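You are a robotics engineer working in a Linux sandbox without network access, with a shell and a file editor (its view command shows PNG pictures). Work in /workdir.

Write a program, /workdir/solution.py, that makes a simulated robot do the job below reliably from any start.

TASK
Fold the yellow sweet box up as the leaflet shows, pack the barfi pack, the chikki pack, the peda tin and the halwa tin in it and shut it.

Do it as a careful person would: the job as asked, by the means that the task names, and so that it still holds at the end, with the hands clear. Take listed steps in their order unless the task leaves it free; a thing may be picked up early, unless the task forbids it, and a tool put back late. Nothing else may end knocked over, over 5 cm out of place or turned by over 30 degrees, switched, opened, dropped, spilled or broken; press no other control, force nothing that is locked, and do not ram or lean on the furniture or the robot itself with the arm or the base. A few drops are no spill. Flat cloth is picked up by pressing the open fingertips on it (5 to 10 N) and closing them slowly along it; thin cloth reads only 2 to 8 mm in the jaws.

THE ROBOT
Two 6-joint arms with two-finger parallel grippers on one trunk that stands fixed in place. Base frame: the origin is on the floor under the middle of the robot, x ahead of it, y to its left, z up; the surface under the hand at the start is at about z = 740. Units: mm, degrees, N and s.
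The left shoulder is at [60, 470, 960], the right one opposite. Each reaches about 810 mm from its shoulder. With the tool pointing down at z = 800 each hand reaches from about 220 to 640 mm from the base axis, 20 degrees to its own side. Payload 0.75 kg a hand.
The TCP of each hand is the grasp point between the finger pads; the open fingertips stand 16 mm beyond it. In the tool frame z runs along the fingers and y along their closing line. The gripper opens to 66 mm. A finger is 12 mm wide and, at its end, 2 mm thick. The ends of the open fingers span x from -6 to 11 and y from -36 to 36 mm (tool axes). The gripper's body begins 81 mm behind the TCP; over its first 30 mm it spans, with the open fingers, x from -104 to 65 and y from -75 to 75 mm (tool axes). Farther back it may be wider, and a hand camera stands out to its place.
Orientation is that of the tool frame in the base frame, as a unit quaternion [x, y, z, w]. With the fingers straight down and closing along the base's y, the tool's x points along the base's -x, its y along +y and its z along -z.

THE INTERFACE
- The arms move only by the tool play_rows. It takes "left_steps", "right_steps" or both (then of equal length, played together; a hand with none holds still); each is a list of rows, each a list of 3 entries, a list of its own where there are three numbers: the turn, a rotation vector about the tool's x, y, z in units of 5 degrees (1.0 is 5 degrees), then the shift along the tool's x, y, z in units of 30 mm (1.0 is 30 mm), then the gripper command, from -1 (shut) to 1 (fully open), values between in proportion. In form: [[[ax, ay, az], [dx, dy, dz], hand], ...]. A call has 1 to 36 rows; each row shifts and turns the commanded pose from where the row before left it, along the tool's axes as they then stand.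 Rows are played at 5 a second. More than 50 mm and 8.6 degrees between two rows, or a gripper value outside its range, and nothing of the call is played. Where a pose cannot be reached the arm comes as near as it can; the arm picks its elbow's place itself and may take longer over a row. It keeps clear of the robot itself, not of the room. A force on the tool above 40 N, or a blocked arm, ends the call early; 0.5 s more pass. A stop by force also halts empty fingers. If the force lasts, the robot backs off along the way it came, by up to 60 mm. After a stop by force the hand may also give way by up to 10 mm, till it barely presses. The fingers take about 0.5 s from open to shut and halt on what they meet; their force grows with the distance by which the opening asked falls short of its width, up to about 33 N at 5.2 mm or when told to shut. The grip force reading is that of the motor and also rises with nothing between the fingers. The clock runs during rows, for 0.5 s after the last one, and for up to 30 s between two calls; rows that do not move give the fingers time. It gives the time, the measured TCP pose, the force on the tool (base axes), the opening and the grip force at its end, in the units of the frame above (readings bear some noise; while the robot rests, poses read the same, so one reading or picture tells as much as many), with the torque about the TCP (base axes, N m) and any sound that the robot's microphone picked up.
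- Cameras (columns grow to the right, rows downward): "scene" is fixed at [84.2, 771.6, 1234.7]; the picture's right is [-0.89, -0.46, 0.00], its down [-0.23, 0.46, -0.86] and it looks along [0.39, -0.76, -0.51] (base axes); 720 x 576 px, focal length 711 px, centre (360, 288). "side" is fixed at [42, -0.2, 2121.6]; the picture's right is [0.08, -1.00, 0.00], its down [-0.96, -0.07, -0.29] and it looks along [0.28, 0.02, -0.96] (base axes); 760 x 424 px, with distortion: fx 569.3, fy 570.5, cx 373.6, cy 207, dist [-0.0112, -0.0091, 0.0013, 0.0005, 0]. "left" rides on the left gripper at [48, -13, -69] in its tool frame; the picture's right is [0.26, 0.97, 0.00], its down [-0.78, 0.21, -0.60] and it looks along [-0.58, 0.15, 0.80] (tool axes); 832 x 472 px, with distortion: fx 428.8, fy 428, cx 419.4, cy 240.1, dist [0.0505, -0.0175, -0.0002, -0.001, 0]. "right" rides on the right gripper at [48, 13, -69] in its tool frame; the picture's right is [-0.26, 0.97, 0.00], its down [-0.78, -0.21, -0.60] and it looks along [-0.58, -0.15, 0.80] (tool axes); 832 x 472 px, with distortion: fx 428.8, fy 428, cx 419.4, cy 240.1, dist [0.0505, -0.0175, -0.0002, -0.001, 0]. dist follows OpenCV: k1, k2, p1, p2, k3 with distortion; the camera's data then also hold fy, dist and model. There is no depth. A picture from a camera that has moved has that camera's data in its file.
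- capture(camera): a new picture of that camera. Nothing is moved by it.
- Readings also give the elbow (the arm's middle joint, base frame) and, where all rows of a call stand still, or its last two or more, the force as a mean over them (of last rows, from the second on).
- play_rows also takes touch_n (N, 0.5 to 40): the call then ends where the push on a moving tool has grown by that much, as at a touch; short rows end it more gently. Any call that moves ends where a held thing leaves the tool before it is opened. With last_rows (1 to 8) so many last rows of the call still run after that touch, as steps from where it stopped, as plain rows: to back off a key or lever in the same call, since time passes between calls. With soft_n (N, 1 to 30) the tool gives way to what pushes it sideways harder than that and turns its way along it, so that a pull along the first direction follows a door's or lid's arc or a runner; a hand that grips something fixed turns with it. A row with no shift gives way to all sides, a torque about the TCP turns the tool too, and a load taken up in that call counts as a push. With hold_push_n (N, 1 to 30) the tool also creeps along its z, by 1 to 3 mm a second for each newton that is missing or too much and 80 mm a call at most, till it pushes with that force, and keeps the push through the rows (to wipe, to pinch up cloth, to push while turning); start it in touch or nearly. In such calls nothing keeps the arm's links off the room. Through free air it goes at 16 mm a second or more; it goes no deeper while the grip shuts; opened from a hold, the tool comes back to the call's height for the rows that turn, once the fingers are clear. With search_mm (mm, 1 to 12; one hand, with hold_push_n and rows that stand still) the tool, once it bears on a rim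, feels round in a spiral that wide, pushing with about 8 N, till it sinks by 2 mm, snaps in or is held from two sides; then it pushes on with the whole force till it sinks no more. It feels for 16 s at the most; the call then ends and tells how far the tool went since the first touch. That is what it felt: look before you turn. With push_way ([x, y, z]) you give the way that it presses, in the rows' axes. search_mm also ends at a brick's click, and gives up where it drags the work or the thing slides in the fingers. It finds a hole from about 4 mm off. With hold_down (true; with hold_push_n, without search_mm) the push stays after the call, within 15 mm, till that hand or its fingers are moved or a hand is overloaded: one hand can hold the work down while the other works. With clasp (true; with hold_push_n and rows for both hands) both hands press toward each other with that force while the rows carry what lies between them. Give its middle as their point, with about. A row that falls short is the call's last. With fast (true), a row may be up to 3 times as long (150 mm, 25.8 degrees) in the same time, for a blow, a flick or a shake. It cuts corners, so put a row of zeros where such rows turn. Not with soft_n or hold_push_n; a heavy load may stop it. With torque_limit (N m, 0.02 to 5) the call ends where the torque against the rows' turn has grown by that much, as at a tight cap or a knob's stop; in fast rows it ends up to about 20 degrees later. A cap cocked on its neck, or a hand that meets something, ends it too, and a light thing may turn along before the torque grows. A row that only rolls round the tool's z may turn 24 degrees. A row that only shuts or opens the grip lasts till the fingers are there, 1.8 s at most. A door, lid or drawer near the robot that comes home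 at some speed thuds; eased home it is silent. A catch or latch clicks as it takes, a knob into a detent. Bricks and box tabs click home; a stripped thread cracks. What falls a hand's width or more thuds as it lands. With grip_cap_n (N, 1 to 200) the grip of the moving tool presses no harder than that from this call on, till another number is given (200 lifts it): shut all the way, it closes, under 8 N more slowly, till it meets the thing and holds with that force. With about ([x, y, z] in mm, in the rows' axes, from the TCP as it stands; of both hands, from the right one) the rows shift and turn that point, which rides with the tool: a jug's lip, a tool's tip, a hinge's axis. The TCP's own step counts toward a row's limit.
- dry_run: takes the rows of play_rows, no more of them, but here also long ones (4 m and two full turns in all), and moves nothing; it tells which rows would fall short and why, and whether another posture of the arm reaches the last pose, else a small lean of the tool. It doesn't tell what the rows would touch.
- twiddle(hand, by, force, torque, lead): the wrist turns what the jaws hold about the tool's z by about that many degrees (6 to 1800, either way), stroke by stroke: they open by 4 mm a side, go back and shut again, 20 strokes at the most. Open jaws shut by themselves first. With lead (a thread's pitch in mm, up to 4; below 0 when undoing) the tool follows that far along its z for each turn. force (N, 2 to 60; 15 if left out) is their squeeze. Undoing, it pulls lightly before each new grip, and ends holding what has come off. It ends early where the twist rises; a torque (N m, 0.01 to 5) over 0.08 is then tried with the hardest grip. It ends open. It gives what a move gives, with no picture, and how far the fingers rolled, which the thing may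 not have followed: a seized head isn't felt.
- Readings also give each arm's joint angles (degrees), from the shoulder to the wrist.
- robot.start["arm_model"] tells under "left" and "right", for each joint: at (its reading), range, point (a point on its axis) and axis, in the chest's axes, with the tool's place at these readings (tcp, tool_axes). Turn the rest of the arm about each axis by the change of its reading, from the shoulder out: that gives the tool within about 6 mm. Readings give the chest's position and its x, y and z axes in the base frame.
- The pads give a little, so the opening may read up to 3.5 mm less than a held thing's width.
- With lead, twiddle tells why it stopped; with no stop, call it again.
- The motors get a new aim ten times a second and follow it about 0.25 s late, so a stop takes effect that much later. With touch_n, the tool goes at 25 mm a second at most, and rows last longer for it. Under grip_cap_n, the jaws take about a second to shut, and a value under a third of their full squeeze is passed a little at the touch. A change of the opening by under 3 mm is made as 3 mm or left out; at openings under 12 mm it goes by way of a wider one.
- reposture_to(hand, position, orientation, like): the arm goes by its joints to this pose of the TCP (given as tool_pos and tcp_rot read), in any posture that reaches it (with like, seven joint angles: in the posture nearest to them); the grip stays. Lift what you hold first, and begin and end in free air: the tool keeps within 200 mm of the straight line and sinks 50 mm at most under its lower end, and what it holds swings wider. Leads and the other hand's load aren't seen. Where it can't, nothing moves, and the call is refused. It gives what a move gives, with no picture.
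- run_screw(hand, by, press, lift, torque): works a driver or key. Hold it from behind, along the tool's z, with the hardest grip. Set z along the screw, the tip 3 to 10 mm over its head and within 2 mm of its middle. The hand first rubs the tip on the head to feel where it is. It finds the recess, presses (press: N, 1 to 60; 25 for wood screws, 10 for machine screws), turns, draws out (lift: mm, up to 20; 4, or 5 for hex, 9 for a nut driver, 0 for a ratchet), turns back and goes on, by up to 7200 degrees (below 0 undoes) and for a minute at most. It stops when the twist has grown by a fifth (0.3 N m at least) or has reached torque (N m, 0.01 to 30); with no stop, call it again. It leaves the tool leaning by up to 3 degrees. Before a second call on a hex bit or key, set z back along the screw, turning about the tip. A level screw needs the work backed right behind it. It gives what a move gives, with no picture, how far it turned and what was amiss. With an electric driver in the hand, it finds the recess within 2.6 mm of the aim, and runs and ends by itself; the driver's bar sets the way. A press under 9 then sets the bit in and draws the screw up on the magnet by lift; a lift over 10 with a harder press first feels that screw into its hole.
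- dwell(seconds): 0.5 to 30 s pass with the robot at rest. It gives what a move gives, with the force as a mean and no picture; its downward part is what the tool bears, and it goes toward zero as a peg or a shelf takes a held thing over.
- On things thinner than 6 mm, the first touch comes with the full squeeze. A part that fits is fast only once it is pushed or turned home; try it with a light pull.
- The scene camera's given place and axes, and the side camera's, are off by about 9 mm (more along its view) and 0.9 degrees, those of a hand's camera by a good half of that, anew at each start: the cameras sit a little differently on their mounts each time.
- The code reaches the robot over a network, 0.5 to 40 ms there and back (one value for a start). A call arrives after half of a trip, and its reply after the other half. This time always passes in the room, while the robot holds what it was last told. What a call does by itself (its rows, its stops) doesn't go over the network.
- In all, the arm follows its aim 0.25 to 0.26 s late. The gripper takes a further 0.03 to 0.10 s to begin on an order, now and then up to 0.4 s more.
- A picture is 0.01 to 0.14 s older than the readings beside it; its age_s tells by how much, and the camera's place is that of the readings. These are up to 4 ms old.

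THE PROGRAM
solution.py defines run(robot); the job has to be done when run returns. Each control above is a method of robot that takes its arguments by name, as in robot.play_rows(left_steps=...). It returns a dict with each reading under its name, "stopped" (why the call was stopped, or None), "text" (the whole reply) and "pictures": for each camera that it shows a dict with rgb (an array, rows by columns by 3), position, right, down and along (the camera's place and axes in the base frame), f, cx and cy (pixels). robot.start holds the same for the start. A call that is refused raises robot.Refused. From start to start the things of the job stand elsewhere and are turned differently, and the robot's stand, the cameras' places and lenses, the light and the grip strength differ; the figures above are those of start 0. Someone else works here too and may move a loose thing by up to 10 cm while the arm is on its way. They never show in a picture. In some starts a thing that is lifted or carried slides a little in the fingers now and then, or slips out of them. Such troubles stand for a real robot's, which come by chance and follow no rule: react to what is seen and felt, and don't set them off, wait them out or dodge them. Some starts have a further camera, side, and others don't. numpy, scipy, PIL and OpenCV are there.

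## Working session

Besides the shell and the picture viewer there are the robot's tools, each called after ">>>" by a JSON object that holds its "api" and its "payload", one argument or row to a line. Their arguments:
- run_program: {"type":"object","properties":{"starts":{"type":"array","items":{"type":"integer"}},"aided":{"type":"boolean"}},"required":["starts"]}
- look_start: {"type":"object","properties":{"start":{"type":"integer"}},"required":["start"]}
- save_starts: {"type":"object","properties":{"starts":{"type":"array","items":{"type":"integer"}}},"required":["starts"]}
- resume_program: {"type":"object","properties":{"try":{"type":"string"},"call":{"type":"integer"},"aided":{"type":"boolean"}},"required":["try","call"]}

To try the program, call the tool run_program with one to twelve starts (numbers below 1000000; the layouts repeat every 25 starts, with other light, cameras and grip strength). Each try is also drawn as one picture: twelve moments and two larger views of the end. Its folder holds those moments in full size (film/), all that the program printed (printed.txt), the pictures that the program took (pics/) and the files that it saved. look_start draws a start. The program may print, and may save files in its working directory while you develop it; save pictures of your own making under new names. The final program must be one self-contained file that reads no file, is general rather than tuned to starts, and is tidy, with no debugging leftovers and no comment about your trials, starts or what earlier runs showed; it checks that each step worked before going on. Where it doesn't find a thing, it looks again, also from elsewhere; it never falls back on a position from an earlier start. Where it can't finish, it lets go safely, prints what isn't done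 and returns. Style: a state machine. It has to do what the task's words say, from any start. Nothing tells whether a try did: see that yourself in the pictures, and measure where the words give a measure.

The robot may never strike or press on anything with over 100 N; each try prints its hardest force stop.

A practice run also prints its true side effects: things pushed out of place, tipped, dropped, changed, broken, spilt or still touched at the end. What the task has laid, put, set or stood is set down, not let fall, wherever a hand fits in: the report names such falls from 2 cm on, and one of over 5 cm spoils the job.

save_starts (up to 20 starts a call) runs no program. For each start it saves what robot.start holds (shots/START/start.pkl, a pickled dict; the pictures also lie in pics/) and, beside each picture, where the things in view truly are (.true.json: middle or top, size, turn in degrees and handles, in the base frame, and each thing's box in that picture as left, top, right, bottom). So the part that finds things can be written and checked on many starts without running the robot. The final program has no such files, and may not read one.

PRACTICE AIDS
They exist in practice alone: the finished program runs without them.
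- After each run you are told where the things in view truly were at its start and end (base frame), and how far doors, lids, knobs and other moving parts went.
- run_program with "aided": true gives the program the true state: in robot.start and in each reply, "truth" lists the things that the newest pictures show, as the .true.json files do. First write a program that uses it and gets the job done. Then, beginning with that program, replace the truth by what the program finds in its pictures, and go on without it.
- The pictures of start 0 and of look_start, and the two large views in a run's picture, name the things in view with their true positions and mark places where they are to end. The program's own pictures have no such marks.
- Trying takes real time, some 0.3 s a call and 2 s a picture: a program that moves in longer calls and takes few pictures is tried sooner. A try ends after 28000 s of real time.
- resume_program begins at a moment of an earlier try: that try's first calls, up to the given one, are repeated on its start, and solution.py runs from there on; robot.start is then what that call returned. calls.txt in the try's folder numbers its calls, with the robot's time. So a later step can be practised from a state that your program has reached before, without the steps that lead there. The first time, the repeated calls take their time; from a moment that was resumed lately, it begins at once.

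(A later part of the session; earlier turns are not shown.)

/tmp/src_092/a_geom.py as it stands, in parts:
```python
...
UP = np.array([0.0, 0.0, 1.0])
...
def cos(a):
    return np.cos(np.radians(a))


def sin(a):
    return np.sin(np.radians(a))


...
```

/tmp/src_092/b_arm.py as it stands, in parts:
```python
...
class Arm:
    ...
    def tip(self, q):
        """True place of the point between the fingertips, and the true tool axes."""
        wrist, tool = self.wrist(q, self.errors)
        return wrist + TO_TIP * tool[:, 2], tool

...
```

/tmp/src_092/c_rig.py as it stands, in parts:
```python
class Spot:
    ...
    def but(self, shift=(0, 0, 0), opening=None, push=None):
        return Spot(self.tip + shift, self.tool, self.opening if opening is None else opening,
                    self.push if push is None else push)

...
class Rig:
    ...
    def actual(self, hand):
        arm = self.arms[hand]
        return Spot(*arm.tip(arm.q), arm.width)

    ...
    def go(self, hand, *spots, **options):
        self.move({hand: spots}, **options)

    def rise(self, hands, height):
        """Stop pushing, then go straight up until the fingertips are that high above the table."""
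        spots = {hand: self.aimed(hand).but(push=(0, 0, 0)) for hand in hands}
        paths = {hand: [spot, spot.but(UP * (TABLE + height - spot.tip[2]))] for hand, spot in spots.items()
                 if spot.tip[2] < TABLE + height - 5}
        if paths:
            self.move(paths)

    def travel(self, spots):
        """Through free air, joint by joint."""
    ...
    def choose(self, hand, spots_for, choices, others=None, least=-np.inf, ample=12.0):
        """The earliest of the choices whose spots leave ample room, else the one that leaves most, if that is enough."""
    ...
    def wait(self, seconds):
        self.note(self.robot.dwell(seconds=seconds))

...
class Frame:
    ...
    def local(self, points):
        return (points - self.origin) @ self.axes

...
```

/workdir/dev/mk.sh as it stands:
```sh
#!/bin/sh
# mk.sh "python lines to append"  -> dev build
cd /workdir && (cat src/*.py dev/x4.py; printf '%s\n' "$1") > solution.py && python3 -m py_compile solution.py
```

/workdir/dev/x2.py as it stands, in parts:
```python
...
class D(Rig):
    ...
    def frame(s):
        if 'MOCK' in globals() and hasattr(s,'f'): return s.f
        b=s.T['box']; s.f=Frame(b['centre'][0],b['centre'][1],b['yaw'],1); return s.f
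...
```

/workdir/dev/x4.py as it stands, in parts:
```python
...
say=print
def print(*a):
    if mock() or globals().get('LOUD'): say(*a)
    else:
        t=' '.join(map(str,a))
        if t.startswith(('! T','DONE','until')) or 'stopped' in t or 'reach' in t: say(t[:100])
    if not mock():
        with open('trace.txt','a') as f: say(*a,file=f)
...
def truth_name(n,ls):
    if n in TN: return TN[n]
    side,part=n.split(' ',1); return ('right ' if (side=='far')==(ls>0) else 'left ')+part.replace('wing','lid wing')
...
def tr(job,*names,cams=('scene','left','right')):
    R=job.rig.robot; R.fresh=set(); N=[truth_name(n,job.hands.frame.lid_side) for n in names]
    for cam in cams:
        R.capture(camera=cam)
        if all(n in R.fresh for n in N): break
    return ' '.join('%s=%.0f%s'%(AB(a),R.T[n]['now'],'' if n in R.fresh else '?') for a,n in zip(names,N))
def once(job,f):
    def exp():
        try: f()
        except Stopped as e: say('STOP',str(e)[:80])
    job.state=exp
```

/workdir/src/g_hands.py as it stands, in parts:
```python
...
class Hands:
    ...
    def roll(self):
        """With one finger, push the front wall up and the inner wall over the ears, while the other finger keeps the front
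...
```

```bash
cd /workdir; cat src/e_vision.py
```

```text
# ---------------------------------------------------------------- pictures

class View:
    """A picture freed of lens distortion, where it was taken from, and which of its parts are hidden."""

    def __init__(self, picture, position, axes, doubt):
        self.position, self.axes = position, axes
        self.doubt = np.repeat(doubt, 3)        # of its place (mm) and its axes (degrees)
        self.focal = np.array([picture["f"], picture.get("fy", picture["f"])])
        self.centre = np.array([picture["cx"], picture["cy"]])
        lens = np.array([[self.focal[0], 0, self.centre[0]], [0, self.focal[1], self.centre[1]], [0, 0, 1]])
        distortion = np.array(picture.get("dist", np.zeros(5)), float)
        self.rgb = cv2.GaussianBlur(cv2.undistort(picture["rgb"], lens, distortion).astype(np.float32), (0, 0), 0.8)
        red, green, blue = cv2.split(self.rgb)
        self.chroma = np.minimum(red, 1.25 * green) - blue
        self.yellow = (self.chroma > 0.42 * self.rgb.max(2) + 3).astype(np.uint8)
        inside = cv2.undistort(np.full(red.shape, 255, np.uint8), lens, distortion)
        self.hidden = cv2.dilate((inside < 250).astype(np.uint8), np.ones((5, 5)))

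    def pose(self, error):
        return self.position + error[:3], rot(error[3:]) @ self.axes

    def project(self, points, error=np.zeros(6)):
        position, axes = self.pose(error)
        seen = (points - position) @ axes
        return seen[:, :2] / np.maximum(seen[:, 2:], 5.0) * self.focal + self.centre

    def ground(self, pixels, height):
        """Where the rays through these pixels meet the level at that height above the table."""
        rays = np.c_[(pixels - self.centre) / self.focal, np.ones(len(pixels))] @ self.axes.T
        return self.position + rays * ((TABLE + height - self.position[2]) / np.minimum(rays[:, 2], -0.02))[:, None]

    def hide(self, points, margin):
        ahead = points[(points - self.position) @ self.axes[:, 2] > 5]
        if len(ahead) > 2:
            hull = cv2.convexHull(self.project(ahead).astype(np.int32))
            cv2.fillConvexPoly(self.hidden, hull, 1)
            cv2.polylines(self.hidden, [hull], True, 1, 2 * margin)


def sample(image, pixels, outside):
    x, y = (np.atleast_2d(pixels[..., k]).astype(np.float32) for k in (0, 1))
    return cv2.remap(image, x, y, cv2.INTER_LINEAR, borderValue=outside).reshape(pixels.shape[:-1])


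class Rims:
    """Points along the outlines of the base, of its two slots and of the other panels."""

    def __init__(self, step):
        outlines = [panel[3] for panel in PANELS.values()]
        rims = [rim(outline, step) for outline in outlines[:1] + [SLOT, mirrored(SLOT)] + outlines[1:]]
        counts = [len(points) for points in rims]
        self.points = np.vstack(rims)
        self.panel = np.repeat([0, 0] + list(range(len(PANELS))), counts)
        self.loops = np.split(np.arange(len(self.points)), np.cumsum(counts)[:-1])
        self.next = np.concatenate([np.roll(loop, -1) for loop in self.loops])

    def placed(self, frame, angles):
        """The points, and the normals of their panels, in the base frame."""
        turns, shifts = (np.array(part)[self.panel] for part in zip(*folded(angles).values()))
        return frame.place(np.einsum("nij,nj->ni", turns, self.points) + shifts), turns[:, :, 2] @ frame.axes.T

    def draw(self, pixels, shape):
        mask = np.zeros(shape, np.uint8)
        for k, loop in enumerate(self.loops):
            cv2.fillPoly(mask, [np.round(pixels[loop] * 8).astype(np.int32)], int(k not in (1, 2)), shift=3)
        return mask


COARSE, FINE = Rims(40.0), Rims(4.0)
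# The angles to search for each kind of crease: folded further, a panel lies within the outline of the others.
RANGES = {"front": (-3, 93), "top": (-3, 95), "inner": (-3, 135), "back": (-3, 93), "lid": (-3, 95), "flap": (-3, 105),
          "side": (-3, 98), "ear": (-50, 95), "wing": (-3, 103)}


class Fit:
    """Fits the box's place and angles, and the cameras' errors, to the yellow outlines in some views."""

    def __init__(self, views, frame, angles, frame_doubt, angle_doubts):
        self.views, self.lid_side = views, frame.lid_side
        self.prior = np.r_[frame.origin[:2], frame.yaw, [angles.get(name, 0.0) for name in CREASES], np.zeros(6 * len(views))]
        self.doubt = np.concatenate([frame_doubt, [angle_doubts.get(name, 0.01) for name in CREASES]]
                                    + [view.doubt for view in views])
        self.values = self.prior.copy()
        self.first_view = 3 + len(CREASES)
        self.ranges = np.vstack([[(-np.inf, np.inf)] * 3, [RANGES[name.split()[-1]] for name in CREASES], [(-np.inf, np.inf)] * 6 * len(views)])
        self.small = [((view.yellow[2::4, 2::4] > 0), view.hidden[2::4, 2::4] == 0) for view in views]
        self.information, self.agreement = None, 0.0

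    def box(self, values=None):
        values = self.values if values is None else values
        return Frame(*values[:3], self.lid_side), dict(zip(CREASES, values[3:]))

    def pixels(self, rims, values):
        """In each view, the outlines of those faces that the panels turn to it."""
        points, normals = rims.placed(*self.box(values))
        for view, error in zip(self.views, values[self.first_view:].reshape(-1, 6)):
            facing = np.sign(((view.position - points) * normals).sum(1, keepdims=True))
            yield view.project(points + CARD / 2 * facing * normals, error)

    def cost(self, values):
        cost = 3 * np.sum(((values - self.prior) / self.doubt) ** 2)
        for pixels, (yellow, free) in zip(self.pixels(COARSE, values), self.small):
            drawn = COARSE.draw((pixels - 2) / 4, yellow.shape) > 0
            cost += np.count_nonzero(drawn & free & ~yellow) - np.count_nonzero(drawn & yellow)
        return cost

    def search(self):
        """Bring the areas to overlap, one doubtful value after the other, in ever smaller steps."""
        loose = np.flatnonzero(self.doubt > 3.5)
        best = self.cost(self.values)
        for scale, counts in ((0.5, range(-5, 6)), (0.5, (-1, 1)), (0.25, (-2, -1, 1, 2)), (0.25, (-1, 1)), (0.1, (-2, -1, 1, 2)),
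                              (0.1, (-1, 1)), (0.04, (-2, -1, 1, 2))):
            for k in loose:
                start = self.values.copy()
                for count in counts:
                    trial = start.copy()
                    trial[k] += count * scale * self.doubt[k]
                    cost = self.cost(trial) if self.ranges[k, 0] < trial[k] < self.ranges[k, 1] else np.inf
                    if cost < best:
                        best, self.values = cost, trial
        return best

    def edges(self, view, pixels, reach):
        """For the points on the drawn outline: their numbers, their normals, their distances to the outline seen (nan: none),
        and whether the picture bears them out."""
        tangent = pixels[FINE.next] - pixels
        length = np.linalg.norm(tangent, axis=1)
        normal = tangent[:, ::-1] * (1, -1) / np.maximum(length, 1e-6)[:, None]
        middle = pixels + tangent / 2
        drawn = FINE.draw(pixels, view.hidden.shape).astype(np.float32)
        before, after = (sample(drawn, middle + side * 2.5 * normal, 0.5) for side in (-1, 1))
        normal *= np.sign(before - after)[:, None]
        chosen = np.flatnonzero((np.abs(before - after) > 0.8) & (length > 0.7) & (length < 40)
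                                & (sample(view.hidden, middle, 1) == 0))
        if not len(chosen):
            return chosen, normal[chosen], np.zeros(0), np.zeros(0, bool)
        steps = np.arange(-reach - 2, reach + 2.5)
        along = middle[chosen, None] + steps[:, None] * normal[chosen, None]
        chroma, yellow, hidden = sample(view.chroma, along, 0), sample(view.yellow, along, 0), sample(view.hidden, along, 1)
        drop = chroma[:, :-2] - chroma[:, 2:]
        early, peak, late = drop[:, :-2], drop[:, 1:-1], drop[:, 2:]
        found = ((peak >= early) & (peak > late) & (chroma[:, 4:] < 0.55 * chroma[:, :-4] - 3)
                 & (yellow[:, :-4] > 0) & (hidden[:, 4:] == 0))
        offsets = np.where(found, steps[2:-2] + (late - early) / np.maximum(4 * peak - 2 * early - 2 * late, 1e-6), np.inf)
        nearest = offsets[np.arange(len(chosen)), np.abs(offsets).argmin(1)]
        borne_out = (np.abs(nearest) < 3) | (yellow[:, reach - 3] > yellow[:, reach + 6])
        return chosen, normal[chosen], np.where(np.isfinite(nearest), nearest, np.nan), borne_out

    def refine(self, reaches=(24, 16, 12, 8, 6, 4, 4)):
        """Draw the outlines onto the edges that are seen."""
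        free = np.flatnonzero(self.doubt > 0.02)
        for reach in reaches:
            now = list(self.pixels(FINE, self.values))
            moved = [list(self.pixels(FINE, self.values + 0.01 * (np.arange(len(self.values)) == k))) for k in free]
            slopes, offsets, agreeing = [], [], 0
            for index, view in enumerate(self.views):
                chosen, normal, offset, borne_out = self.edges(view, now[index], reach)
                agreeing += np.count_nonzero(borne_out)
                change = np.array([pixels[index] - now[index] for pixels in moved]) / 0.01
                slopes.append(((change[:, chosen] + change[:, FINE.next[chosen]]) / 2 * normal).sum(2).T)
                offsets.append(offset)
            slope, offset = np.vstack(slopes), np.concatenate(offsets)
            self.agreement = agreeing / max(len(offset), 40)
            slope, offset = slope[np.isfinite(offset)], offset[np.isfinite(offset)]
            step, firmness = np.zeros(len(free)), self.doubt[free] ** -2.0
            for _ in range(4):
                weights = 0.2 / (1 + ((offset - slope @ step) / (reach / 4)) ** 2) * min(1.0, 6 / reach)
                self.information = slope.T @ (slope * weights[:, None])
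                step = np.linalg.solve(self.information + np.diag(firmness),
                                       slope.T @ (weights * offset) + firmness * (self.prior - self.values)[free])
            self.values[free] += step
        return self


def find_leaflet(view):
    """Points all over the sloping leaflet, placed by the two large pictures at its foot; none if these are not seen."""
    _, _, stats, centres = cv2.connectedComponentsWithStats(view.yellow)
    marks = [(area, mark) for area, mark in zip(stats[:, 4], view.ground(centres, 43)) if 100 < area < 5000 and LEAFLET < mark[0] < 900]
    pairs = [(min(area, second_area), left, right) for (area, left), (second_area, right) in itertools.permutations(marks, 2)
             if 160 < left[1] - right[1] < 270 and abs(left[0] - right[0]) < 80]
    if not pairs:
        return np.zeros((0, 3))
    _, left, right = max(pairs, key=lambda pair: pair[0])
    across = left - right
    upwards = cos(60) * np.cross(across, UP) + sin(60) * np.linalg.norm(across) * UP
    return np.array([right + a * across + u * upwards for a in np.linspace(-0.62, 1.57, 20) for u in np.linspace(-0.23, 1.23, 13)])


class Sweet:
    """A pack or a tin: its look, its size, and where it was last seen."""

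    def __init__(self, name, hues, saturation, size):
        self.name, self.hues, self.saturation = name, hues, saturation
        length, width, height = self.length, self.width, self.height = size
        self.round = length == width
        self.radius = width / 2 if self.round else np.hypot(length, width) / 2
        self.place, self.yaw, self.held_by, self.viewed, self.packed = None, 0.0, None, False, False
        if self.round:
            ring = np.array([(cos(a), sin(a), 0) for a in range(0, 360, 10)])
            self.corners = np.vstack([ring * (width / 2 - 1), ring * (width / 2 - 2) + height * UP])
        else:
            self.corners = np.array([(x * length / 2, y * width / 2, z * height) for x in (-1, 1) for y in (-1, 1) for z in (0, 1)])

    def points(self, x, y, yaw, floor=0.0):
        return self.corners @ rot_z(yaw).T + (x, y, TABLE + floor)

    def surface(self):
        if self.place is None:
            return np.zeros((0, 3))
        corners = self.points(*self.place, self.yaw)
        return corners[::3] if self.round else ((corners[:, None] + corners) / 2).reshape(-1, 3)

    def colour(self, view, on_card):
        """The pixels of its colour; on the card, without the dark or thin patches that shade and blur give that hue."""
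        hue, saturation, value = cv2.split(cv2.cvtColor(view.rgb, cv2.COLOR_RGB2HSV))
        low, high = self.hues
        mask = ((hue - low) % 360 < high - low) & (saturation > self.saturation) & (saturation * value > 8)
        strong = mask & (saturation > self.saturation + 0.11)
        if on_card:
            bright = mask & (value > 0.55 * cv2.dilate(cv2.erode(value * strong, np.ones((3, 3))), np.ones((81, 81))))
            mask = cv2.morphologyEx(bright.astype(np.uint8), cv2.MORPH_OPEN, np.ones((3, 3))) > 0
        return mask & (cv2.dilate(cv2.erode(strong.astype(np.uint8), np.ones((2, 2))), np.ones((9, 9))) > 0)

    def finds(self, view, floor=0.0):
        """For each patch of its colour: how badly its outline fits there (mm), and the x, y and yaw that fit best."""
        mask, found = self.colour(view, floor > 0), []
        ways = np.array([(cos(a), sin(a)) for a in range(0, 360, 10)])
        count, labels = cv2.connectedComponents(cv2.dilate(mask.astype(np.uint8), np.ones((9, 9))))
        for label in range(1, count):
            pixels = np.argwhere(mask & (labels == label))[:, ::-1]
            middle = view.ground((pixels.min(0) + pixels.max(0))[None] / 2, floor + self.height / 2)[0]
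            scale = (middle - view.position) @ view.axes[:, 2] / view.focal[0]
            if not (180 < middle[0] < 850 and abs(middle[1]) < 620 and 150 < len(pixels) * scale ** 2 < 6000):
                continue
            reach = (pixels @ ways.T).max(0) + 0.3
            open_ways = sample(view.hidden, pixels[(pixels @ ways.T).argmax(0)] + 3 * ways, 1) == 0

            def misses(pose):
                miss = ((view.project(self.points(*pose, floor)) @ ways.T).max(0) - reach) * scale
                return np.where(open_ways, miss, np.minimum(miss, 0) + 0.05 * miss)

            best = min((least_squares(misses, (*middle[:2], yaw), loss="soft_l1", max_nfev=15)
                        for yaw in ((0,) if self.round else range(0, 180, 30))), key=lambda solution: solution.cost)
            fill = len(pixels) / cv2.contourArea(cv2.convexHull(view.project(self.points(*best.x, floor)).astype(np.float32)))
            if fill > 0.15:
                found.append((np.sqrt(np.mean(best.fun ** 2)) + 6 * np.mean(~open_ways), best.x))
        return sorted(found, key=lambda find: find[0])


def list_sweets():
    return [Sweet("barfi pack", (80, 160), 0.19, (62, 44, 22)), Sweet("chikki pack", (-15, 11), 0.34, (62, 40, 20)),
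            Sweet("peda tin", (205, 245), 0.29, (50, 50, 22)), Sweet("halwa tin", (11, 29), 0.44, (50, 50, 22))]
```

```bash
cd /workdir; sed -n '/def seat/,/def raise_lid/p' /tmp/src_092/g_hands.py; cat dev/e48.py; for r in 110_start3 111_start3 112_start17; do echo $r; cat runs/$r/printed.txt | head -40; done
```

```text
    def seat(self):
        """While the front hand pinches the wall, press on its top with the other till the tabs click."""
        rig, frame, hand, arm, grip = self.rig, self.frame, self.back, self.rig.arms[self.front], self.rig.actual(self.front)

        def pinch(force):
            """The outer finger stays where it is, as the walls close up."""
            return grip.but(frame.axes @ (0, (arm.width - grip.opening) / 2, 0), 0, -force * UP)

        def spot(pose, z, force=0, aside=0):
            return frame.spot((-58, y + aside, z), pose, 0, (0, 0, -force))

        y = -69
        poses = [(-lean_x, lean_y, facing) for lean_x in (15, 22, 28) for lean_y in (15, 25, 32) for facing in (270, 90, 225, 45)]
        pose = rig.choose(hand, lambda pose: [spot(pose, 55), spot(pose, 85)], poses)
        rig.go(self.front, pinch(8))
        rig.rise([hand], 75)
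        rig.travel({hand: spot(pose, 78, aside=50)})
        y = frame.local(rig.actual(self.front).tip)[1] - arm.width / 2 + 3
        for most in (30, 30, 33):
            rig.go(hand, spot(pose, 72), free=True)
            rig.go(hand, spot(pose, 58), spot(pose, 57, 3), step=5)
            for force in (12, 20, *range(24, most + 1, 3)):
                rig.go(hand, spot(pose, 56, force), step=6)
                rig.wait(1)
                _, slid, height = frame.local(rig.actual(hand).tip)
                if rig.clicks < 2 and height > 47:
                    rig.go(self.front, pinch(force - 6 if arm.width < 11 else 8))
                if rig.clicks > 1 or height <= 47:
                    break
            rig.go(hand, spot(pose, 58, aside=slid - y), spot(pose, 76, aside=slid - y))
            if rig.clicks:
                break
            if height <= 47:        # the finger has slipped off the wall
                y -= 5 * np.sign(slid - y)
            else:                   # the tabs stand beside their slots: pinch afresh
                rig.go(self.front, pinch(0), pinch(0).but(opening=arm.width + 5), pinch(0).but(opening=arm.width + 5))
                rig.go(self.front, pinch(0), pinch(0), pinch(8), grip_cap_n=7)
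        rig.move({hand: [spot(pose, 90, aside=80)], self.front: [pinch(0)]})
        rig.go(self.front, pinch(0).but(opening=60), pinch(0).but(70 * UP, 60), grip_cap_n=200)

    def raise_lid(self):
def prepare(job):
    rig=job.rig; H=job.hands; wait=rig.wait; cnt=[0]
    def rep(t=''):
        ar=rig.arms[H.front]; R=rig.robot; tr(job,'front','top','inner',cams=(H.front,H.back,'scene')); f,to,i=[R.T[truth_name(n,1)]['now'] for n in ('front','top','inner')]
        say(R.n,t,'w%.1f g%.0f'%(ar.width,ar.squeeze),rig.arms[H.back].force.round(),rig.clicks,f,to,i,'tab %.2f'%(-71.6-51*cos(f)-6.8*cos(f+to)-50.4*cos(f+to+i)))
        if rig.clicks: raise Done
    def w(s):
        wait(s); rep(); cnt[0]+=1
        if cnt[0]==AT and not rig.clicks:
            g=rig.actual(H.front)
            for k in range(2):
                rig.go(H.front,g.but(opening=0),g.but(opening=0),grip_cap_n=3); rep('cap3')
                rig.go(H.front,g.but(opening=20),g.but(opening=20)); rep('20'); wait(3); rep('20')
                for c in (6,12,20,200):
                    rig.go(H.front,g.but(opening=0),g.but(opening=0),grip_cap_n=c); rep(c)
            raise Done
    rig.wait=w
    def f():
        H.roll(); H.seat(); rep()
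    once(job,f)
110_start3
297  w8.5 g10 [-2.  4. 18.] 0 90.5 60.2 119.3 tab -65.22
301  w8.5 g10 [-0. -2. 26.] 0 90.5 62.0 117.6 tab -65.21
305  w8.7 g8 [ 2. -9. 29.] 0 90.0 69.8 110.2 tab -65.22
309  w8.7 g8 [  6. -15.  35.] 0 89.9 71.2 108.9 tab -65.26
311 cap3 w9.2 g4 [  5. -13.  35.] 0 89.9 71.3 108.7 tab -65.16
313 20 w20.0 g0 [  5. -13.  34.] 0 89.7 71.9 107.0 tab -64.18
315 20 w20.0 g0 [  4. -11.  34.] 0 89.6 72.4 106.5 tab -64.17
317 6 w8.7 g12 [ 2. -3. 32.] 2 90.5 80.8 99.6 tab -65.22
until 317
111_start3
[ 26.6 -65.9  22.4]
296 w8 [ 0. -0. 17.] [-63.6  54.5] 0 fr=90 to=60 in=120
299 w9 [ 3. -7. 26.] [-62.7  53.8] 0 fr=90 to=64 in=116
302 w9 [ 2. -4. 29.] [-62.4  53.7] 0 fr=90 to=66 in=114
305 w9 [ 3. -8. 32.] [-62.5  53.7] 0 fr=90 to=68 in=112
309 w12 [ 2. -5. 32.] [-62.3  53.2] 0 fr=90 to=70 in=104
313 w12 [ 2. -4. 33.] [-61.8  52.6] 0 fr=90 to=70 in=104
321 w8 [ 2. -6. 15.] [-56.9  52.5] 0 fr=90 to=68 in=112
324 w8 [-1.  1. 22.] [-56.1  52.1] 0 fr=90 to=68 in=112
327 w8 [-1.  1. 26.] [-55.9  52.5] 0 fr=90 to=68 in=112
330 w8 [ 1. -1. 32.] [-55.8  51.4] 0 fr=90 to=68 in=112
334 w12 [ 1. -3. 32.] [-55.4  51.4] 0 fr=90 to=71 in=104
338 w12 [ 0. -2. 32.] [-55.5  51.3] 0 fr=90 to=71 in=104
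346 w8 [-1.  2. 14.] [-53.7  50.7] 0 fr=90 to=68 in=112
349 w8 [  4. -11.  23.] [-53.8  50.2] 0 fr=90 to=69 in=111
352 w8 [ 2. -4. 26.] [-53.6  49.7] 0 fr=90 to=69 in=111
355 w8 [ 2. -5. 30.] [-52.8  49.5] 0 fr=90 to=69 in=111
359 w9 [ 4. -6. 10.] [-26.2   6.2] 0 fr=90 to=64 in=116
364 w60 [ 5. -9. -2.] [20.5 88.5] 0 fr=52 to=40 in=77
DONE 365 t=829 {'bring the box to its place of work': 3, 'fold the far side': 2}
112_start17
[ 25.6 -66.5  21.6]
303 w9 [-1. -4. 18.] [-63.8  55.9] 0 fr=90 to=61 in=119
306 w9 [-1. -0. 25.] [-63.3  56.1] 0 fr=90 to=66 in=114
309 w9 [-2. -3. 28.] [-62.2  55.1] 0 fr=90 to=68 in=112
312 w9 [ 1.  0. 32.] [-62.2  55.1] 0 fr=90 to=70 in=110
316 w10 [ 0. -0. 33.] [-62.3  55.6] 0 fr=90 to=70 in=109
320 w9 [ 0. -1. 34.] [-62.2  55.7] 0 fr=90 to=70 in=109
328 w9 [ 2.  6. 16.] [-60.3  54.3] 0 fr=90 to=73 in=107
331 w9 [ 0.  2. 22.] [-58.8  54.8] 0 fr=90 to=77 in=104
334 w9 [ 2.  6. 28.] [-58.7  54.2] 2 fr=90 to=80 in=101
337 w20 [ 2.  5. 27.] [-57.5  52.5] 2 fr=91 to=90 in=90
341 w60 [ 5.  9. -3.] [19.1 88.7] 2 fr=89 to=89 in=90
DONE 342 t=790 {'bring the box to its place of work': 4, 'prise up the far side': 2}
```

```bash
cd /workdir; cat > dev/e49.py <<'E'
def prepare(job):
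    rig=job.rig; H=job.hands
    def rep(t=''):
        ar=rig.arms[H.front]; R=rig.robot; tr(job,'front','top','inner',cams=(H.front,H.back,'scene')); f,to,i=[R.T[truth_name(n,1)]['now'] for n in ('front','top','inner')]
        tab=-71.6-51*cos(f)-6.8*cos(f+to)-50.4*cos(f+to+i); z=rig.actual(H.front).tip[2]-740; gt=6.8*sin(to); L=(54-z)/50.4
        gz=gt+(tab+71.6-gt)*L
        say(R.n,t,'w%.1f g%.0f z%.0f'%(ar.width,ar.squeeze,z),f,to,i,'tab %.2f'%tab,'pred %.2f'%(-71.6+6.43+(gz-6.43)/L))
    def f():
        H.roll(); rep('hard'); g=rig.actual(H.front)
        for dz in (0,-12):
            g=g.but(UP*dz)
            rig.go(H.front,g.but(opening=14),g.but(opening=14))
            rig.go(H.front,g.but(opening=0),g.but(opening=0),grip_cap_n=6); rep('cap6')
            for w in (9,9.5,10,10.5,11):
                rig.go(H.front,g.but(opening=15),g.but(opening=15),g.but(opening=w),g.but(opening=w),grip_cap_n=200); rep(w)
    once(job,f)
E
sh dev/mk.sh "RESUME='083_start0:239 084_start3:280 092_start12:315 092_start17:287 092_start9:285'
$(cat dev/e49.py)"
```

```text
(no output)
```

>>> {"api": "resume_program", "payload": {
  "try": "084_start3",
  "call": 280,
  "aided": true
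}}

```text
start 3: the program ran to its end; ended at 766 s after 38 calls; force stops 0; side effects: sweet box is still touched; sweet box front is still touched; sweet box inner is still touched; picture: runs/113_start3/film.png
truly, at the start (base frame, mm): yellow sweet box middle [423.0, 17.0, 741.0], turned 31.0 degrees; barfi pack middle [414.0, -290.0, 751.0], turned -146.0 degrees; yellow sweet box inside top [422.0, 18.0, 743.0], turned 31.0 degrees; chikki pack middle [588.0, -298.0, 750.0], turned -83.0 degrees; peda tin middle [430.0, 362.0, 751.0], turned -12.0 degrees; halwa tin middle [621.0, 384.0, 751.0], turned 40.0 degrees; yellow sweet box lid middle [326.0, 180.0, 741.0], turned to -0.0 degrees (shut 90.0, open 0.0); yellow sweet box right lid wing middle [407.0, 232.0, 741.0], turned to 0.0 degrees (shut 90.0, open 0.0); yellow sweet box back wall middle [373.0, 101.0, 741.0], turned to -0.0 degrees (shut 90.0, open 0.0); yellow sweet box right back ear middle [465.0, 155.0, 741.0], turned to 0.0 degrees (shut 90.0, open 0.0); yellow sweet box lid flap middle [281.0, 255.0, 741.0], turned to 0.0 degrees (shut 90.0, open 0.0); yellow sweet box left front ear middle [381.0, -122.0, 741.0], turned to -0.0 degrees (shut 90.0, open 0.0); yellow sweet box left side middle [331.0, -38.0, 741.0], turned to -0.0 degrees (shut 90.0, open 0.0); yellow sweet box left lid wing middle [242.0, 133.0, 741.0], turned to 0.0 degrees (shut 90.0, open 0.0); yellow sweet box left back ear middle [281.0, 45.0, 741.0], turned to 0.0 degrees (shut 90.0, open 0.0); yellow sweet box right side middle [515.0, 72.0, 741.0], turned to -0.0 degrees (shut 90.0, open 0.0)
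truly, at the end (base frame, mm): yellow sweet box middle [391.0, -37.0, 741.0], turned -3.0 degrees; barfi pack middle [423.0, -315.0, 751.0], turned -146.0 degrees; yellow sweet box inside top [391.0, -35.0, 743.0], turned -3.0 degrees; chikki pack middle [588.0, -298.0, 750.0], turned -83.0 degrees; peda tin middle [430.0, 362.0, 751.0], turned -12.0 degrees; halwa tin middle [621.0, 384.0, 751.0], turned 40.0 degrees; yellow sweet box front wall middle [388.0, -108.0, 767.0], turned to 90.5 degrees (shut 90.0, open 0.0); yellow sweet box inner wall middle [388.0, -101.0, 771.0], turned to 122.9 degrees (shut 90.0, open 0.0); yellow sweet box right front ear middle [439.0, -108.0, 766.0], turned to 90.1 degrees (shut 90.0, open 0.0); yellow sweet box wall top middle [388.0, -105.0, 795.0], turned to 52.3 degrees (shut 90.0, open 0.0); yellow sweet box back wall middle [396.0, 60.0, 742.0], turned to 0.2 degrees (shut 90.0, open 0.0); yellow sweet box left back ear middle [342.0, 35.0, 766.0], turned to 86.4 degrees (shut 90.0, open 0.0); yellow sweet box right back ear middle [446.0, 29.0, 766.0], turned to 89.3 degrees (shut 90.0, open 0.0); yellow sweet box left front ear middle [336.0, -103.0, 766.0], turned to 90.1 degrees (shut 90.0, open 0.0); yellow sweet box right side middle [472.0, -41.0, 767.0], turned to 91.8 degrees (shut 90.0, open 0.0); yellow sweet box left side middle [310.0, -33.0, 767.0], turned to 91.8 degrees (shut 90.0, open 0.0)
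truly, parts that move: yellow sweet box lid turns from 90 (shut) to 0 (open) degrees: -0 at the start, -0 to -0 on the way, -0 at the end; yellow sweet box right lid wing turns from 90 (shut) to 0 (open) degrees: 0 at the start, 0 to 0.2 on the way, 0.2 at the end; yellow sweet box back wall turns from 90 (shut) to 0 (open) degrees: -0 at the start, -0 to 0.7 on the way, 0.2 at the end; yellow sweet box right back ear turns from 90 (shut) to 0 (open) degrees: 0 at the start, 0 to 89.4 on the way, 89.3 at the end; yellow sweet box lid flap turns from 90 (shut) to 0 (open) degrees: 0 at the start, 0 to 0.2 on the way, 0.2 at the end; yellow sweet box left front ear turns from 90 (shut) to 0 (open) degrees: -0 at the start, -0 to 90.2 on the way, 90.1 at the end; yellow sweet box left side turns from 90 (shut) to 0 (open) degrees: -0 at the start, -0 to 91.9 on the way, 91.8 at the end; yellow sweet box left lid wing turns from 90 (shut) to 0 (open) degrees: 0 at the start, 0 to 0.5 on the way, 0.5 at the end
290 hard w8.1 g33 z22 90.7 54.3 124.2 tab -64.70 pred -65.24
293 cap6 w13.1 g5 z25 90.5 43.9 126.1 tab -58.08 pred -59.35
295 9 w10.8 g14 z25 90.6 46.9 126.4 tab -60.70 pred -61.79
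297 9.5 w10.8 g13 z26 90.6 47.8 125.7 tab -60.80 pred -61.88
299 10 w10.8 g13 z26 90.6 47.8 125.8 tab -60.89 pred -61.96
301 10.5 w11.3 g11 z26 90.6 46.4 126.1 tab -60.04 pred -61.29
303 11 w12.7 g8 z26 90.5 42.9 126.9 tab -57.99 pred -59.48
306 cap6 w11.7 g6 z18 90.5 50.0 124.0 tab -61.08 pred -61.57
308 9 w10.3 g11 z14 90.6 52.5 123.8 tab -62.90 pred -63.16
309 f >> stopped in row 5 (right hand): the held thing left the tool; the commanded pose is now the 
311 9.5 w10.3 g6 z13 90.5 54.4 122.4 tab -63.22 pred -63.43
313 10 w11.3 g7 z11 90.6 52.2 123.4 tab -62.31 pred -62.50
315 10.5 w12.0 g6 z11 90.5 50.8 123.8 tab -61.54 pred -61.76
316 f >> stopped in row 5 (right hand): the held thing left the tool; the commanded pose is now the 
317 f >> stopped in row 2 (right hand): the held thing left the tool; the commanded pose is now the 
318 11 w11.7 g3 z11 90.5 52.3 122.9 tab -61.96 pred -62.14
DONE 318 t=766 {'bring the box to its place of work': 3, 'fold the far side': 2}
```

```bash
cd /workdir; cat > dev/e50.py <<'E'
def prepare(job):
    rig=job.rig; H=job.hands; frame=H.frame
    def rep(t=''):
        ar=rig.arms[H.front]; R=rig.robot; tr(job,'front','top','inner',cams=(H.front,H.back,'scene')); f,to,i=[R.T[truth_name(n,frame.lid_side)]['now'] for n in ('front','top','inner')]
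        say(R.n,t,'w%.1f g%.0f'%(ar.width,ar.squeeze),rig.arms[H.back].force.round(),frame.local(rig.actual(H.back).tip)[1:],rig.clicks,f,to,i,'tab %.2f'%(-71.6-51*cos(f)-6.8*cos(f+to)-50.4*cos(f+to+i)))
        if rig.clicks>1: raise Done
    def f():
        H.roll(); hand=H.back; grip=rig.actual(H.front); y=frame.local(grip.tip)[1]+DY
        def spot(pose, z, force=0, aside=0):
            return frame.spot((-58, y + aside, z), pose, 0, (0, 0, -force))
        poses = [(-lean_x, lean_y, facing) for lean_x in (15, 22, 28) for lean_y in (15, 25, 32) for facing in (270, 90, 225, 45)]
        pose = rig.choose(hand, lambda pose: [spot(pose, 55), spot(pose, 85)], poses)
        rig.go(H.front, grip.but(opening=0), grip_cap_n=CAP)
        rig.rise([hand], 75)
        rig.travel({hand: spot(pose, 78, aside=50)})
        rig.go(hand, spot(pose, 72), free=True)
        rig.go(hand, spot(pose, 58), spot(pose, 57, 3), step=5); rep(pose)
        for kind,v in SEQ:
            if kind=='F': rig.go(hand, spot(pose, 56, v), step=6); rig.wait(1)
            if kind=='W': rig.go(H.front, grip.but(opening=v), grip.but(opening=v), grip_cap_n=200)
            if kind=='C': rig.go(H.front, grip.but(opening=0), grip.but(opening=0), grip_cap_n=v)
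            if kind=='T': rig.wait(v)
            rep('%s%s'%(kind,v))
    once(job,f)
E
sh dev/mk.sh "RESUME='083_start0:239 084_start3:280 092_start12:315 092_start17:287 092_start9:285'
DY=1; CAP=5; SEQ=[('F',14),('F',22),('F',27),('T',3),('W',8),('W',9),('W',9.5),('W',10),('T',3),('C',6),('C',12)]
$(cat dev/e50.py)"
```

```text
(no output)
```

>>> {"api": "resume_program", "payload": {
  "try": "084_start3",
  "call": 280,
  "aided": true
}}

```text
start 3: the program ran to its end; ended at 762 s after 29 calls; force stops 1, the hardest at 40 N; side effects: sweet box front is still touched; sweet box roll is still touched; sweet box inner is still touched; picture: runs/114_start3/film.png
truly, at the start (base frame, mm): yellow sweet box middle [423.0, 17.0, 741.0], turned 31.0 degrees; barfi pack middle [414.0, -290.0, 751.0], turned -146.0 degrees; yellow sweet box inside top [422.0, 18.0, 743.0], turned 31.0 degrees; chikki pack middle [588.0, -298.0, 750.0], turned -83.0 degrees; peda tin middle [430.0, 362.0, 751.0], turned -12.0 degrees; halwa tin middle [621.0, 384.0, 751.0], turned 40.0 degrees; yellow sweet box lid middle [326.0, 180.0, 741.0], turned to -0.0 degrees (shut 90.0, open 0.0); yellow sweet box right lid wing middle [407.0, 232.0, 741.0], turned to 0.0 degrees (shut 90.0, open 0.0); yellow sweet box back wall middle [373.0, 101.0, 741.0], turned to -0.0 degrees (shut 90.0, open 0.0); yellow sweet box right back ear middle [465.0, 155.0, 741.0], turned to 0.0 degrees (shut 90.0, open 0.0); yellow sweet box lid flap middle [281.0, 255.0, 741.0], turned to 0.0 degrees (shut 90.0, open 0.0); yellow sweet box left front ear middle [381.0, -122.0, 741.0], turned to -0.0 degrees (shut 90.0, open 0.0); yellow sweet box left side middle [331.0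, -38.0, 741.0], turned to -0.0 degrees (shut 90.0, open 0.0); yellow sweet box left lid wing middle [242.0, 133.0, 741.0], turned to 0.0 degrees (shut 90.0, open 0.0); yellow sweet box left back ear middle [281.0, 45.0, 741.0], turned to 0.0 degrees (shut 90.0, open 0.0); yellow sweet box right side middle [515.0, 72.0, 741.0], turned to -0.0 degrees (shut 90.0, open 0.0)
truly, at the end (base frame, mm): yellow sweet box middle [386.0, -38.0, 742.0], turned -3.0 degrees; barfi pack middle [423.0, -315.0, 751.0], turned -146.0 degrees; yellow sweet box inside top [386.0, -36.0, 744.0], turned -3.0 degrees; chikki pack middle [588.0, -298.0, 750.0], turned -83.0 degrees; peda tin middle [430.0, 362.0, 751.0], turned -12.0 degrees; halwa tin middle [621.0, 384.0, 751.0], turned 40.0 degrees; yellow sweet box right front ear middle [433.0, -109.0, 767.0], turned to 90.0 degrees (shut 90.0, open 0.0); yellow sweet box inner wall middle [382.0, -103.0, 771.0], turned to 118.5 degrees (shut 90.0, open 0.0); yellow sweet box front wall middle [382.0, -109.0, 768.0], turned to 90.5 degrees (shut 90.0, open 0.0); yellow sweet box wall top middle [382.0, -106.0, 795.0], turned to 61.1 degrees (shut 90.0, open 0.0); yellow sweet box left front ear middle [331.0, -103.0, 767.0], turned to 90.0 degrees (shut 90.0, open 0.0); yellow sweet box left side middle [305.0, -33.0, 767.0], turned to 91.7 degrees (shut 90.0, open 0.0); yellow sweet box right side middle [466.0, -42.0, 769.0], turned to 91.7 degrees (shut 90.0, open 0.0); yellow sweet box left back ear middle [337.0, 35.0, 767.0], turned to 86.3 degrees (shut 90.0, open 0.0); yellow sweet box right back ear middle [442.0, 28.0, 767.0], turned to 89.2 degrees (shut 90.0, open 0.0); yellow sweet box back wall middle [391.0, 60.0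, 742.0], turned to -0.1 degrees (shut 90.0, open 0.0)
truly, parts that move: yellow sweet box lid turns from 90 (shut) to 0 (open) degrees: -0 at the start, -0 to -0 on the way, -0 at the end; yellow sweet box right lid wing turns from 90 (shut) to 0 (open) degrees: 0 at the start, 0 to 0.2 on the way, 0.2 at the end; yellow sweet box back wall turns from 90 (shut) to 0 (open) degrees: -0 at the start, -0.2 to 0.2 on the way, -0.1 at the end; yellow sweet box right back ear turns from 90 (shut) to 0 (open) degrees: 0 at the start, 0 to 89.4 on the way, 89.2 at the end; yellow sweet box lid flap turns from 90 (shut) to 0 (open) degrees: 0 at the start, 0 to 0.2 on the way, 0.2 at the end; yellow sweet box left front ear turns from 90 (shut) to 0 (open) degrees: -0 at the start, -0 to 90.1 on the way, 90 at the end; yellow sweet box left side turns from 90 (shut) to 0 (open) degrees: -0 at the start, -0 to 91.9 on the way, 91.7 at the end; yellow sweet box left lid wing turns from 90 (shut) to 0 (open) degrees: 0 at the start, 0 to 0.5 on the way, 0.5 at the end
295 (-15, 15, 270) w9.7 g6 [ 1. -1.  7.] [-65.2  55.8] 0 90.5 55.4 121.8 tab -63.50
298 F14 w9.0 g5 [ 0. -0. 20.] [-65.   55.2] 0 90.5 59.1 119.8 tab -64.76
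301 F22 w9.0 g5 [ 1. -5. 26.] [-64.2  54.5] 0 90.3 66.7 113.2 tab -65.25
304 F27 w9.0 g5 [ 2. -4. 32.] [-63.9  53.4] 0 90.0 69.2 110.8 tab -65.24
306 T3 w9.0 g5 [ 2. -3. 33.] [-64.5  53.4] 0 90.0 70.1 109.9 tab -65.21
308 W8 w9.0 g5 [ 1. -2. 33.] [-64.5  53.4] 0 90.0 70.2 109.8 tab -65.20
309 f >> stopped in row 2 (left hand): the force on the tool passed its limit at 40 N (the readings 
STOP stopped in row 2 (left hand): the force on the tool passed its limit at 40 N (th
DONE 309 t=762 {'bring the box to its place of work': 3, 'fold the far side': 2}
```

```bash
cd /workdir; tail -32 runs/114_start3/log.txt; tail -3 runs/114_start3/calls.txt | cut -c1-600; grep -h "passed its limit" runs/1*/trace.txt | cut -c1-200
```

```text
289 play exp.f.roll l F[ 1 -2 25] w0 g25 r F[-8 -7  3] w8 g33
      r e[-1.4  2.1  3.4]
290 play exp.f l F[ 0  0 25] w0 g25 r F[ 2  2 -5] w10 g7
      r e[-0.5  0.8  0.5]
291 play exp.f.rise l F[ 2 -1 -6] w0 g25 r F[ 1  2 -3] w10 g8
      l e[ 0.8 -0.9 -1. ]
292 play exp.f.travel l F[-4 10  1] w0 g25 r F[ 1  2 -3] w10 g7
      l e[ 1.4 -1.1  1.3]
293 play exp.f l F[-6 12  1] w0 g25 r F[ 2  1 -3] w10 g8
      l e[ 1.3 -1.1  2.2]
294 play exp.f l F[ 1 -1  7] w0 g26 r F[ 2  2 -4] w10 g6
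      l e[-1.1 -0.3 -1.2]
295 capt f.rep.tr {'camera': 'right'}
296 play exp.f l F[ 1 -1 19] w0 g26 r F[ 2  1 -4] w9 g6
      l e[-0.8 -0.  -0.8]
297 dwel exp.f.wait l F[ 0  0 20] w0 g25 r F[ 2  1 -5] w9 g5
298 capt f.rep.tr {'camera': 'right'}
299 play exp.f l F[ 4 -9 28] w0 g26 r F[ 1  2 -4] w9 g5
      l e[-0.8  1.  -2.6]
300 dwel exp.f.wait l F[ 1 -5 26] w0 g25 r F[ 2  1 -5] w9 g5
301 capt f.rep.tr {'camera': 'right'}
302 play exp.f l F[ 1 -5 32] w0 g26 r F[ 1  1 -4] w9 g4
      l e[-0.8  1.  -2.6]
303 dwel exp.f.wait l F[ 2 -4 32] w0 g26 r F[ 1  1 -5] w9 g5
304 capt f.rep.tr {'camera': 'right'}
305 dwel exp.f.wait l F[ 2 -3 33] w0 g25 r F[ 0  2 -5] w9 g5
306 capt f.rep.tr {'camera': 'right'}
307 play exp.f l F[ 1 -2 33] w0 g25 r F[ 0  1 -6] w9 g5
      r e[-1.5 -0.2  1. ]
308 capt f.rep.tr {'camera': 'right'}
309 play exp.f l F[-2  4  0] w0 g0 r F[-4 -5  0] w10 g0
      r e[-1.5 -0.8  1. ]
307 760.8 s play_rows
308 760.9 s capture
309 761.7 s play_rows
448 seat >> stopped in row 2 (left hand): the force on the tool passed its limit at 41 N (the readings are from after the 
312 seat >> stopped in row 2 (left hand): the force on the tool passed its limit at 40 N (the readings are from after the 
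318 w >> stopped in row 2 (left hand): the force on the tool passed its limit at 40 N (the readings are from after the 
309 f >> stopped in row 2 (left hand): the force on the tool passed its limit at 40 N (the readings are from after the 
```

```bash
cd /workdir; sh dev/mk.sh "RESUME='083_start0:239 084_start3:280 092_start12:315 092_start17:287 092_start9:285'
DY=1; CAP=9; SEQ=[('W',9.5),('F',14),('F',22),('F',26),('T',3),('C',2),('C',4),('C',7),('C',12)]
$(cat dev/e50.py)"
```

```text
(no output)
```

>>> {"api": "resume_program", "payload": {
  "try": "084_start3",
  "call": 280,
  "aided": true
}}

```text
start 3: the program ran to its end; ended at 766 s after 36 calls; force stops 0; side effects: sweet box front is still touched; sweet box roll is still touched; sweet box inner is still touched; picture: runs/115_start3/film.png
truly, at the start (base frame, mm): yellow sweet box middle [423.0, 17.0, 741.0], turned 31.0 degrees; barfi pack middle [414.0, -290.0, 751.0], turned -146.0 degrees; yellow sweet box inside top [422.0, 18.0, 743.0], turned 31.0 degrees; chikki pack middle [588.0, -298.0, 750.0], turned -83.0 degrees; peda tin middle [430.0, 362.0, 751.0], turned -12.0 degrees; halwa tin middle [621.0, 384.0, 751.0], turned 40.0 degrees; yellow sweet box lid middle [326.0, 180.0, 741.0], turned to -0.0 degrees (shut 90.0, open 0.0); yellow sweet box right lid wing middle [407.0, 232.0, 741.0], turned to 0.0 degrees (shut 90.0, open 0.0); yellow sweet box back wall middle [373.0, 101.0, 741.0], turned to -0.0 degrees (shut 90.0, open 0.0); yellow sweet box right back ear middle [465.0, 155.0, 741.0], turned to 0.0 degrees (shut 90.0, open 0.0); yellow sweet box lid flap middle [281.0, 255.0, 741.0], turned to 0.0 degrees (shut 90.0, open 0.0); yellow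 sweet box left front ear middle [381.0, -122.0, 741.0], turned to -0.0 degrees (shut 90.0, open 0.0); yellow sweet box left side middle [331.0, -38.0, 741.0], turned to -0.0 degrees (shut 90.0, open 0.0); yellow sweet box left lid wing middle [242.0, 133.0, 741.0], turned to 0.0 degrees (shut 90.0, open 0.0); yellow sweet box left back ear middle [281.0, 45.0, 741.0], turned to 0.0 degrees (shut 90.0, open 0.0); yellow sweet box right side middle [515.0, 72.0, 741.0], turned to -0.0 degrees (shut 90.0, open 0.0)
truly, at the end (base frame, mm): yellow sweet box middle [389.0, -38.0, 742.0], turned -4.0 degrees; barfi pack middle [423.0, -315.0, 751.0], turned -146.0 degrees; yellow sweet box inside top [389.0, -37.0, 743.0], turned -4.0 degrees; chikki pack middle [588.0, -298.0, 750.0], turned -83.0 degrees; peda tin middle [430.0, 362.0, 751.0], turned -12.0 degrees; halwa tin middle [621.0, 384.0, 751.0], turned 40.0 degrees; yellow sweet box right front ear middle [436.0, -110.0, 766.0], turned to 89.6 degrees (shut 90.0, open 0.0); yellow sweet box inner wall middle [385.0, -103.0, 769.0], turned to 109.0 degrees (shut 90.0, open 0.0); yellow sweet box wall top middle [384.0, -107.0, 794.0], turned to 71.1 degrees (shut 90.0, open 0.0); yellow sweet box front wall middle [384.0, -110.0, 767.0], turned to 89.9 degrees (shut 90.0, open 0.0); yellow sweet box left front ear middle [333.0, -103.0, 766.0], turned to 89.6 degrees (shut 90.0, open 0.0); yellow sweet box left side middle [309.0, -33.0, 767.0], turned to 91.7 degrees (shut 90.0, open 0.0); yellow sweet box right side middle [470.0, -44.0, 767.0], turned to 91.7 degrees (shut 90.0, open 0.0); yellow sweet box left back ear middle [342.0, 35.0, 766.0], turned to 86.4 degrees (shut 90.0, open 0.0); yellow sweet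 box right back ear middle [446.0, 26.0, 766.0], turned to 89.2 degrees (shut 90.0, open 0.0); yellow sweet box back wall middle [396.0, 59.0, 742.0], turned to 0.0 degrees (shut 90.0, open 0.0)
truly, parts that move: yellow sweet box lid turns from 90 (shut) to 0 (open) degrees: -0 at the start, -0 to -0 on the way, -0 at the end; yellow sweet box right lid wing turns from 90 (shut) to 0 (open) degrees: 0 at the start, 0 to 0.2 on the way, 0.2 at the end; yellow sweet box back wall turns from 90 (shut) to 0 (open) degrees: -0 at the start, -0.6 to 0.2 on the way, 0 at the end; yellow sweet box right back ear turns from 90 (shut) to 0 (open) degrees: 0 at the start, 0 to 89.4 on the way, 89.2 at the end; yellow sweet box lid flap turns from 90 (shut) to 0 (open) degrees: 0 at the start, 0 to 0.2 on the way, 0.2 at the end; yellow sweet box left front ear turns from 90 (shut) to 0 (open) degrees: -0 at the start, -0 to 90.1 on the way, 89.6 at the end; yellow sweet box left side turns from 90 (shut) to 0 (open) degrees: -0 at the start, -0 to 91.9 on the way, 91.7 at the end; yellow sweet box left lid wing turns from 90 (shut) to 0 (open) degrees: 0 at the start, 0 to 0.5 on the way, 0.5 at the end
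295 (-15, 15, 270) w8.5 g10 [-1.  1.  5.] [-66.5  55.7] 0 90.5 58.5 120.7 tab -65.06
297 W9.5 w8.5 g13 [-0.  4.  6.] [-66.1  54.7] 0 90.3 57.2 119.0 tab -62.52
300 F14 w9.9 g1 [-0.  0. 19.] [-65.4  54. ] 0 90.3 66.1 112.4 tab -64.05
303 F22 w9.9 g1 [ 2. -2. 26.] [-65.5  53.6] 0 90.1 68.7 110.2 tab -64.29
306 F26 w9.9 g2 [ 0. -2. 28.] [-65.2  53.5] 0 89.9 70.4 108.6 tab -64.32
308 T3 w9.9 g2 [ 0. -2. 30.] [-64.9  53.4] 0 89.8 71.0 107.8 tab -64.12
310 C2 w9.9 g2 [ 1. -1. 31.] [-64.9  53.4] 0 89.8 71.0 107.8 tab -64.12
312 C4 w8.5 g15 [ 1. -2. 32.] [-64.5  53.2] 0 89.9 71.2 108.9 tab -65.26
314 C7 w8.5 g15 [-0. -1. 30.] [-65.   53.9] 0 89.9 71.2 108.9 tab -65.26
316 C12 w8.5 g15 [ 0. -2. 31.] [-64.7  53.7] 0 89.9 71.1 109.0 tab -65.26
DONE 316 t=766 {'bring the box to its place of work': 3, 'fold the far side': 2}
```

```bash
cd /workdir; cat > /tmp/t1.py <<'E'
import pickle,glob,numpy as np
c=lambda a:np.cos(np.radians(a))
for r in sorted(glob.glob('runs/08[34]_*')+glob.glob('runs/092_*')):
    out=[]
    for f in sorted(glob.glob(r+'/look*.pkl')):
        d=pickle.load(open(f,'rb')); T=d['T']
        if not all(n in d['fresh'] for n in ('front wall','wall top','inner wall')): continue
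        f_,t,i=[T[n]['now'] for n in ('front wall','wall top','inner wall')]
        if f_>80 and t>75: out.append('%.1f/%.1f/%.1f:%.2f'%(f_,t,i,-71.6-51*c(f_)-6.8*c(f_+t)-50.4*c(f_+t+i)))
    print(r,out[:2],out[-1:])
d=pickle.load(open(f,'rb'))
for n in ('front wall','wall top','inner wall','box'): print(d['T'][n])
E
python3 /tmp/t1.py; python3 - <<'E'
import json
T=json.load(open('/workdir/shots/0/pics/000_scene.true.json')) if False else None
import glob
f=glob.glob('/workdir/shots/0/**/*scene*.true.json',recursive=True)[0]
T=json.load(open(f))
for t in (T if isinstance(T,list) else T['things']):
    if any(k in t['name'] for k in ('front wall','top','inner','slot')) or t['name']=='yellow sweet box': print(t)
E
```

```text
runs/083_start0 ['89.4/87.8/91.4:-64.11', '89.5/86.1/93.1:-64.12'] ['89.5/93.7/86.6:-65.08']
runs/083_start13 ['89.6/78.5/100.5:-64.07', '89.6/76.8/102.2:-64.12'] ['89.5/93.7/85.5:-64.11']
runs/083_start2 ['89.5/81.0/98.1:-64.11', '89.6/79.0/100.1:-64.15'] ['89.4/89.9/89.5:-64.28']
runs/083_start7 ['89.5/79.4/99.7:-64.14', '89.6/77.1/101.9:-64.11'] ['89.5/91.7/88.7:-65.16']
runs/084_start13 ['89.5/91.9/87.3:-64.10', '89.5/89.8/89.4:-64.10'] ['89.4/88.7/90.5:-64.11']
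runs/084_start3 ['89.5/84.2/94.9:-64.05', '89.5/82.3/96.8:-64.08'] ['89.5/92.6/86.6:-64.11']
runs/084_start5 ['89.5/92.1/87.1:-64.10', '89.4/90.1/89.1:-64.10'] ['89.4/92.2/87.0:-64.11']
runs/084_start6 ['89.5/91.8/87.4:-64.10', '89.4/89.9/89.3:-64.10'] ['89.5/88.8/91.6:-65.16']
runs/084_start8 ['89.5/79.3/99.7:-64.06', '89.6/77.3/101.7:-64.10'] ['89.5/92.9/87.5:-65.16']
runs/092_start10 [] []
runs/092_start11 ['89.5/85.9/93.3:-64.12', '89.5/84.1/95.1:-64.14'] ['89.5/93.8/85.5:-64.20']
runs/092_start12 ['89.5/80.5/98.6:-64.12', '89.5/79.5/99.6:-64.14'] ['89.5/94.0/85.3:-64.20']
runs/092_start14 [] []
runs/092_start17 ['89.5/91.8/87.4:-64.10', '89.4/89.9/89.3:-64.10'] ['89.5/89.2/91.1:-65.07']
runs/092_start9 [] []
{'name': 'yellow sweet box front wall', 'centre': [387.0, -104.0, 762.0], 'moves': 'turns', 'axis': [-0.99, 0.12, 0.0], 'pivot': [389.0, -88.0, 741.0], 'now': 52.1, 'shut_open': [90.0, 0.0]}
{'name': 'yellow sweet box wall top', 'centre': [385.0, -118.0, 785.0], 'moves': 'turns', 'axis': [-0.99, 0.12, 0.0], 'pivot': [385.0, -119.0, 782.0], 'now': 57.3, 'shut_open': [90.0, 0.0]}
{'name': 'yellow sweet box inner wall', 'centre': [388.0, -96.0, 802.0], 'handles': [[390.0, -82.0, 812.0]], 'moves': 'turns', 'axis': [-0.99, 0.12, 0.0], 'pivot': [385.0, -117.0, 788.0], 'now': 36.3, 'shut_open': [90.0, 0.0]}
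{'name': 'yellow sweet box', 'centre': [398.0, -17.0, 741.0], 'size': [163.0, 143.0, 3.0], 'yaw': -7.0, 'tilt': 0, 'foot_top_z': [740.0, 743.0]}
{'name': 'yellow sweet box', 'centre': [383.0, 48.0, 741.0], 'size': [163.0, 143.0, 3.0], 'yaw': 24.0, 'tilt': 0, 'foot_top_z': [740.0, 743.0], 'box': [342, 275, 479, 339]}
```

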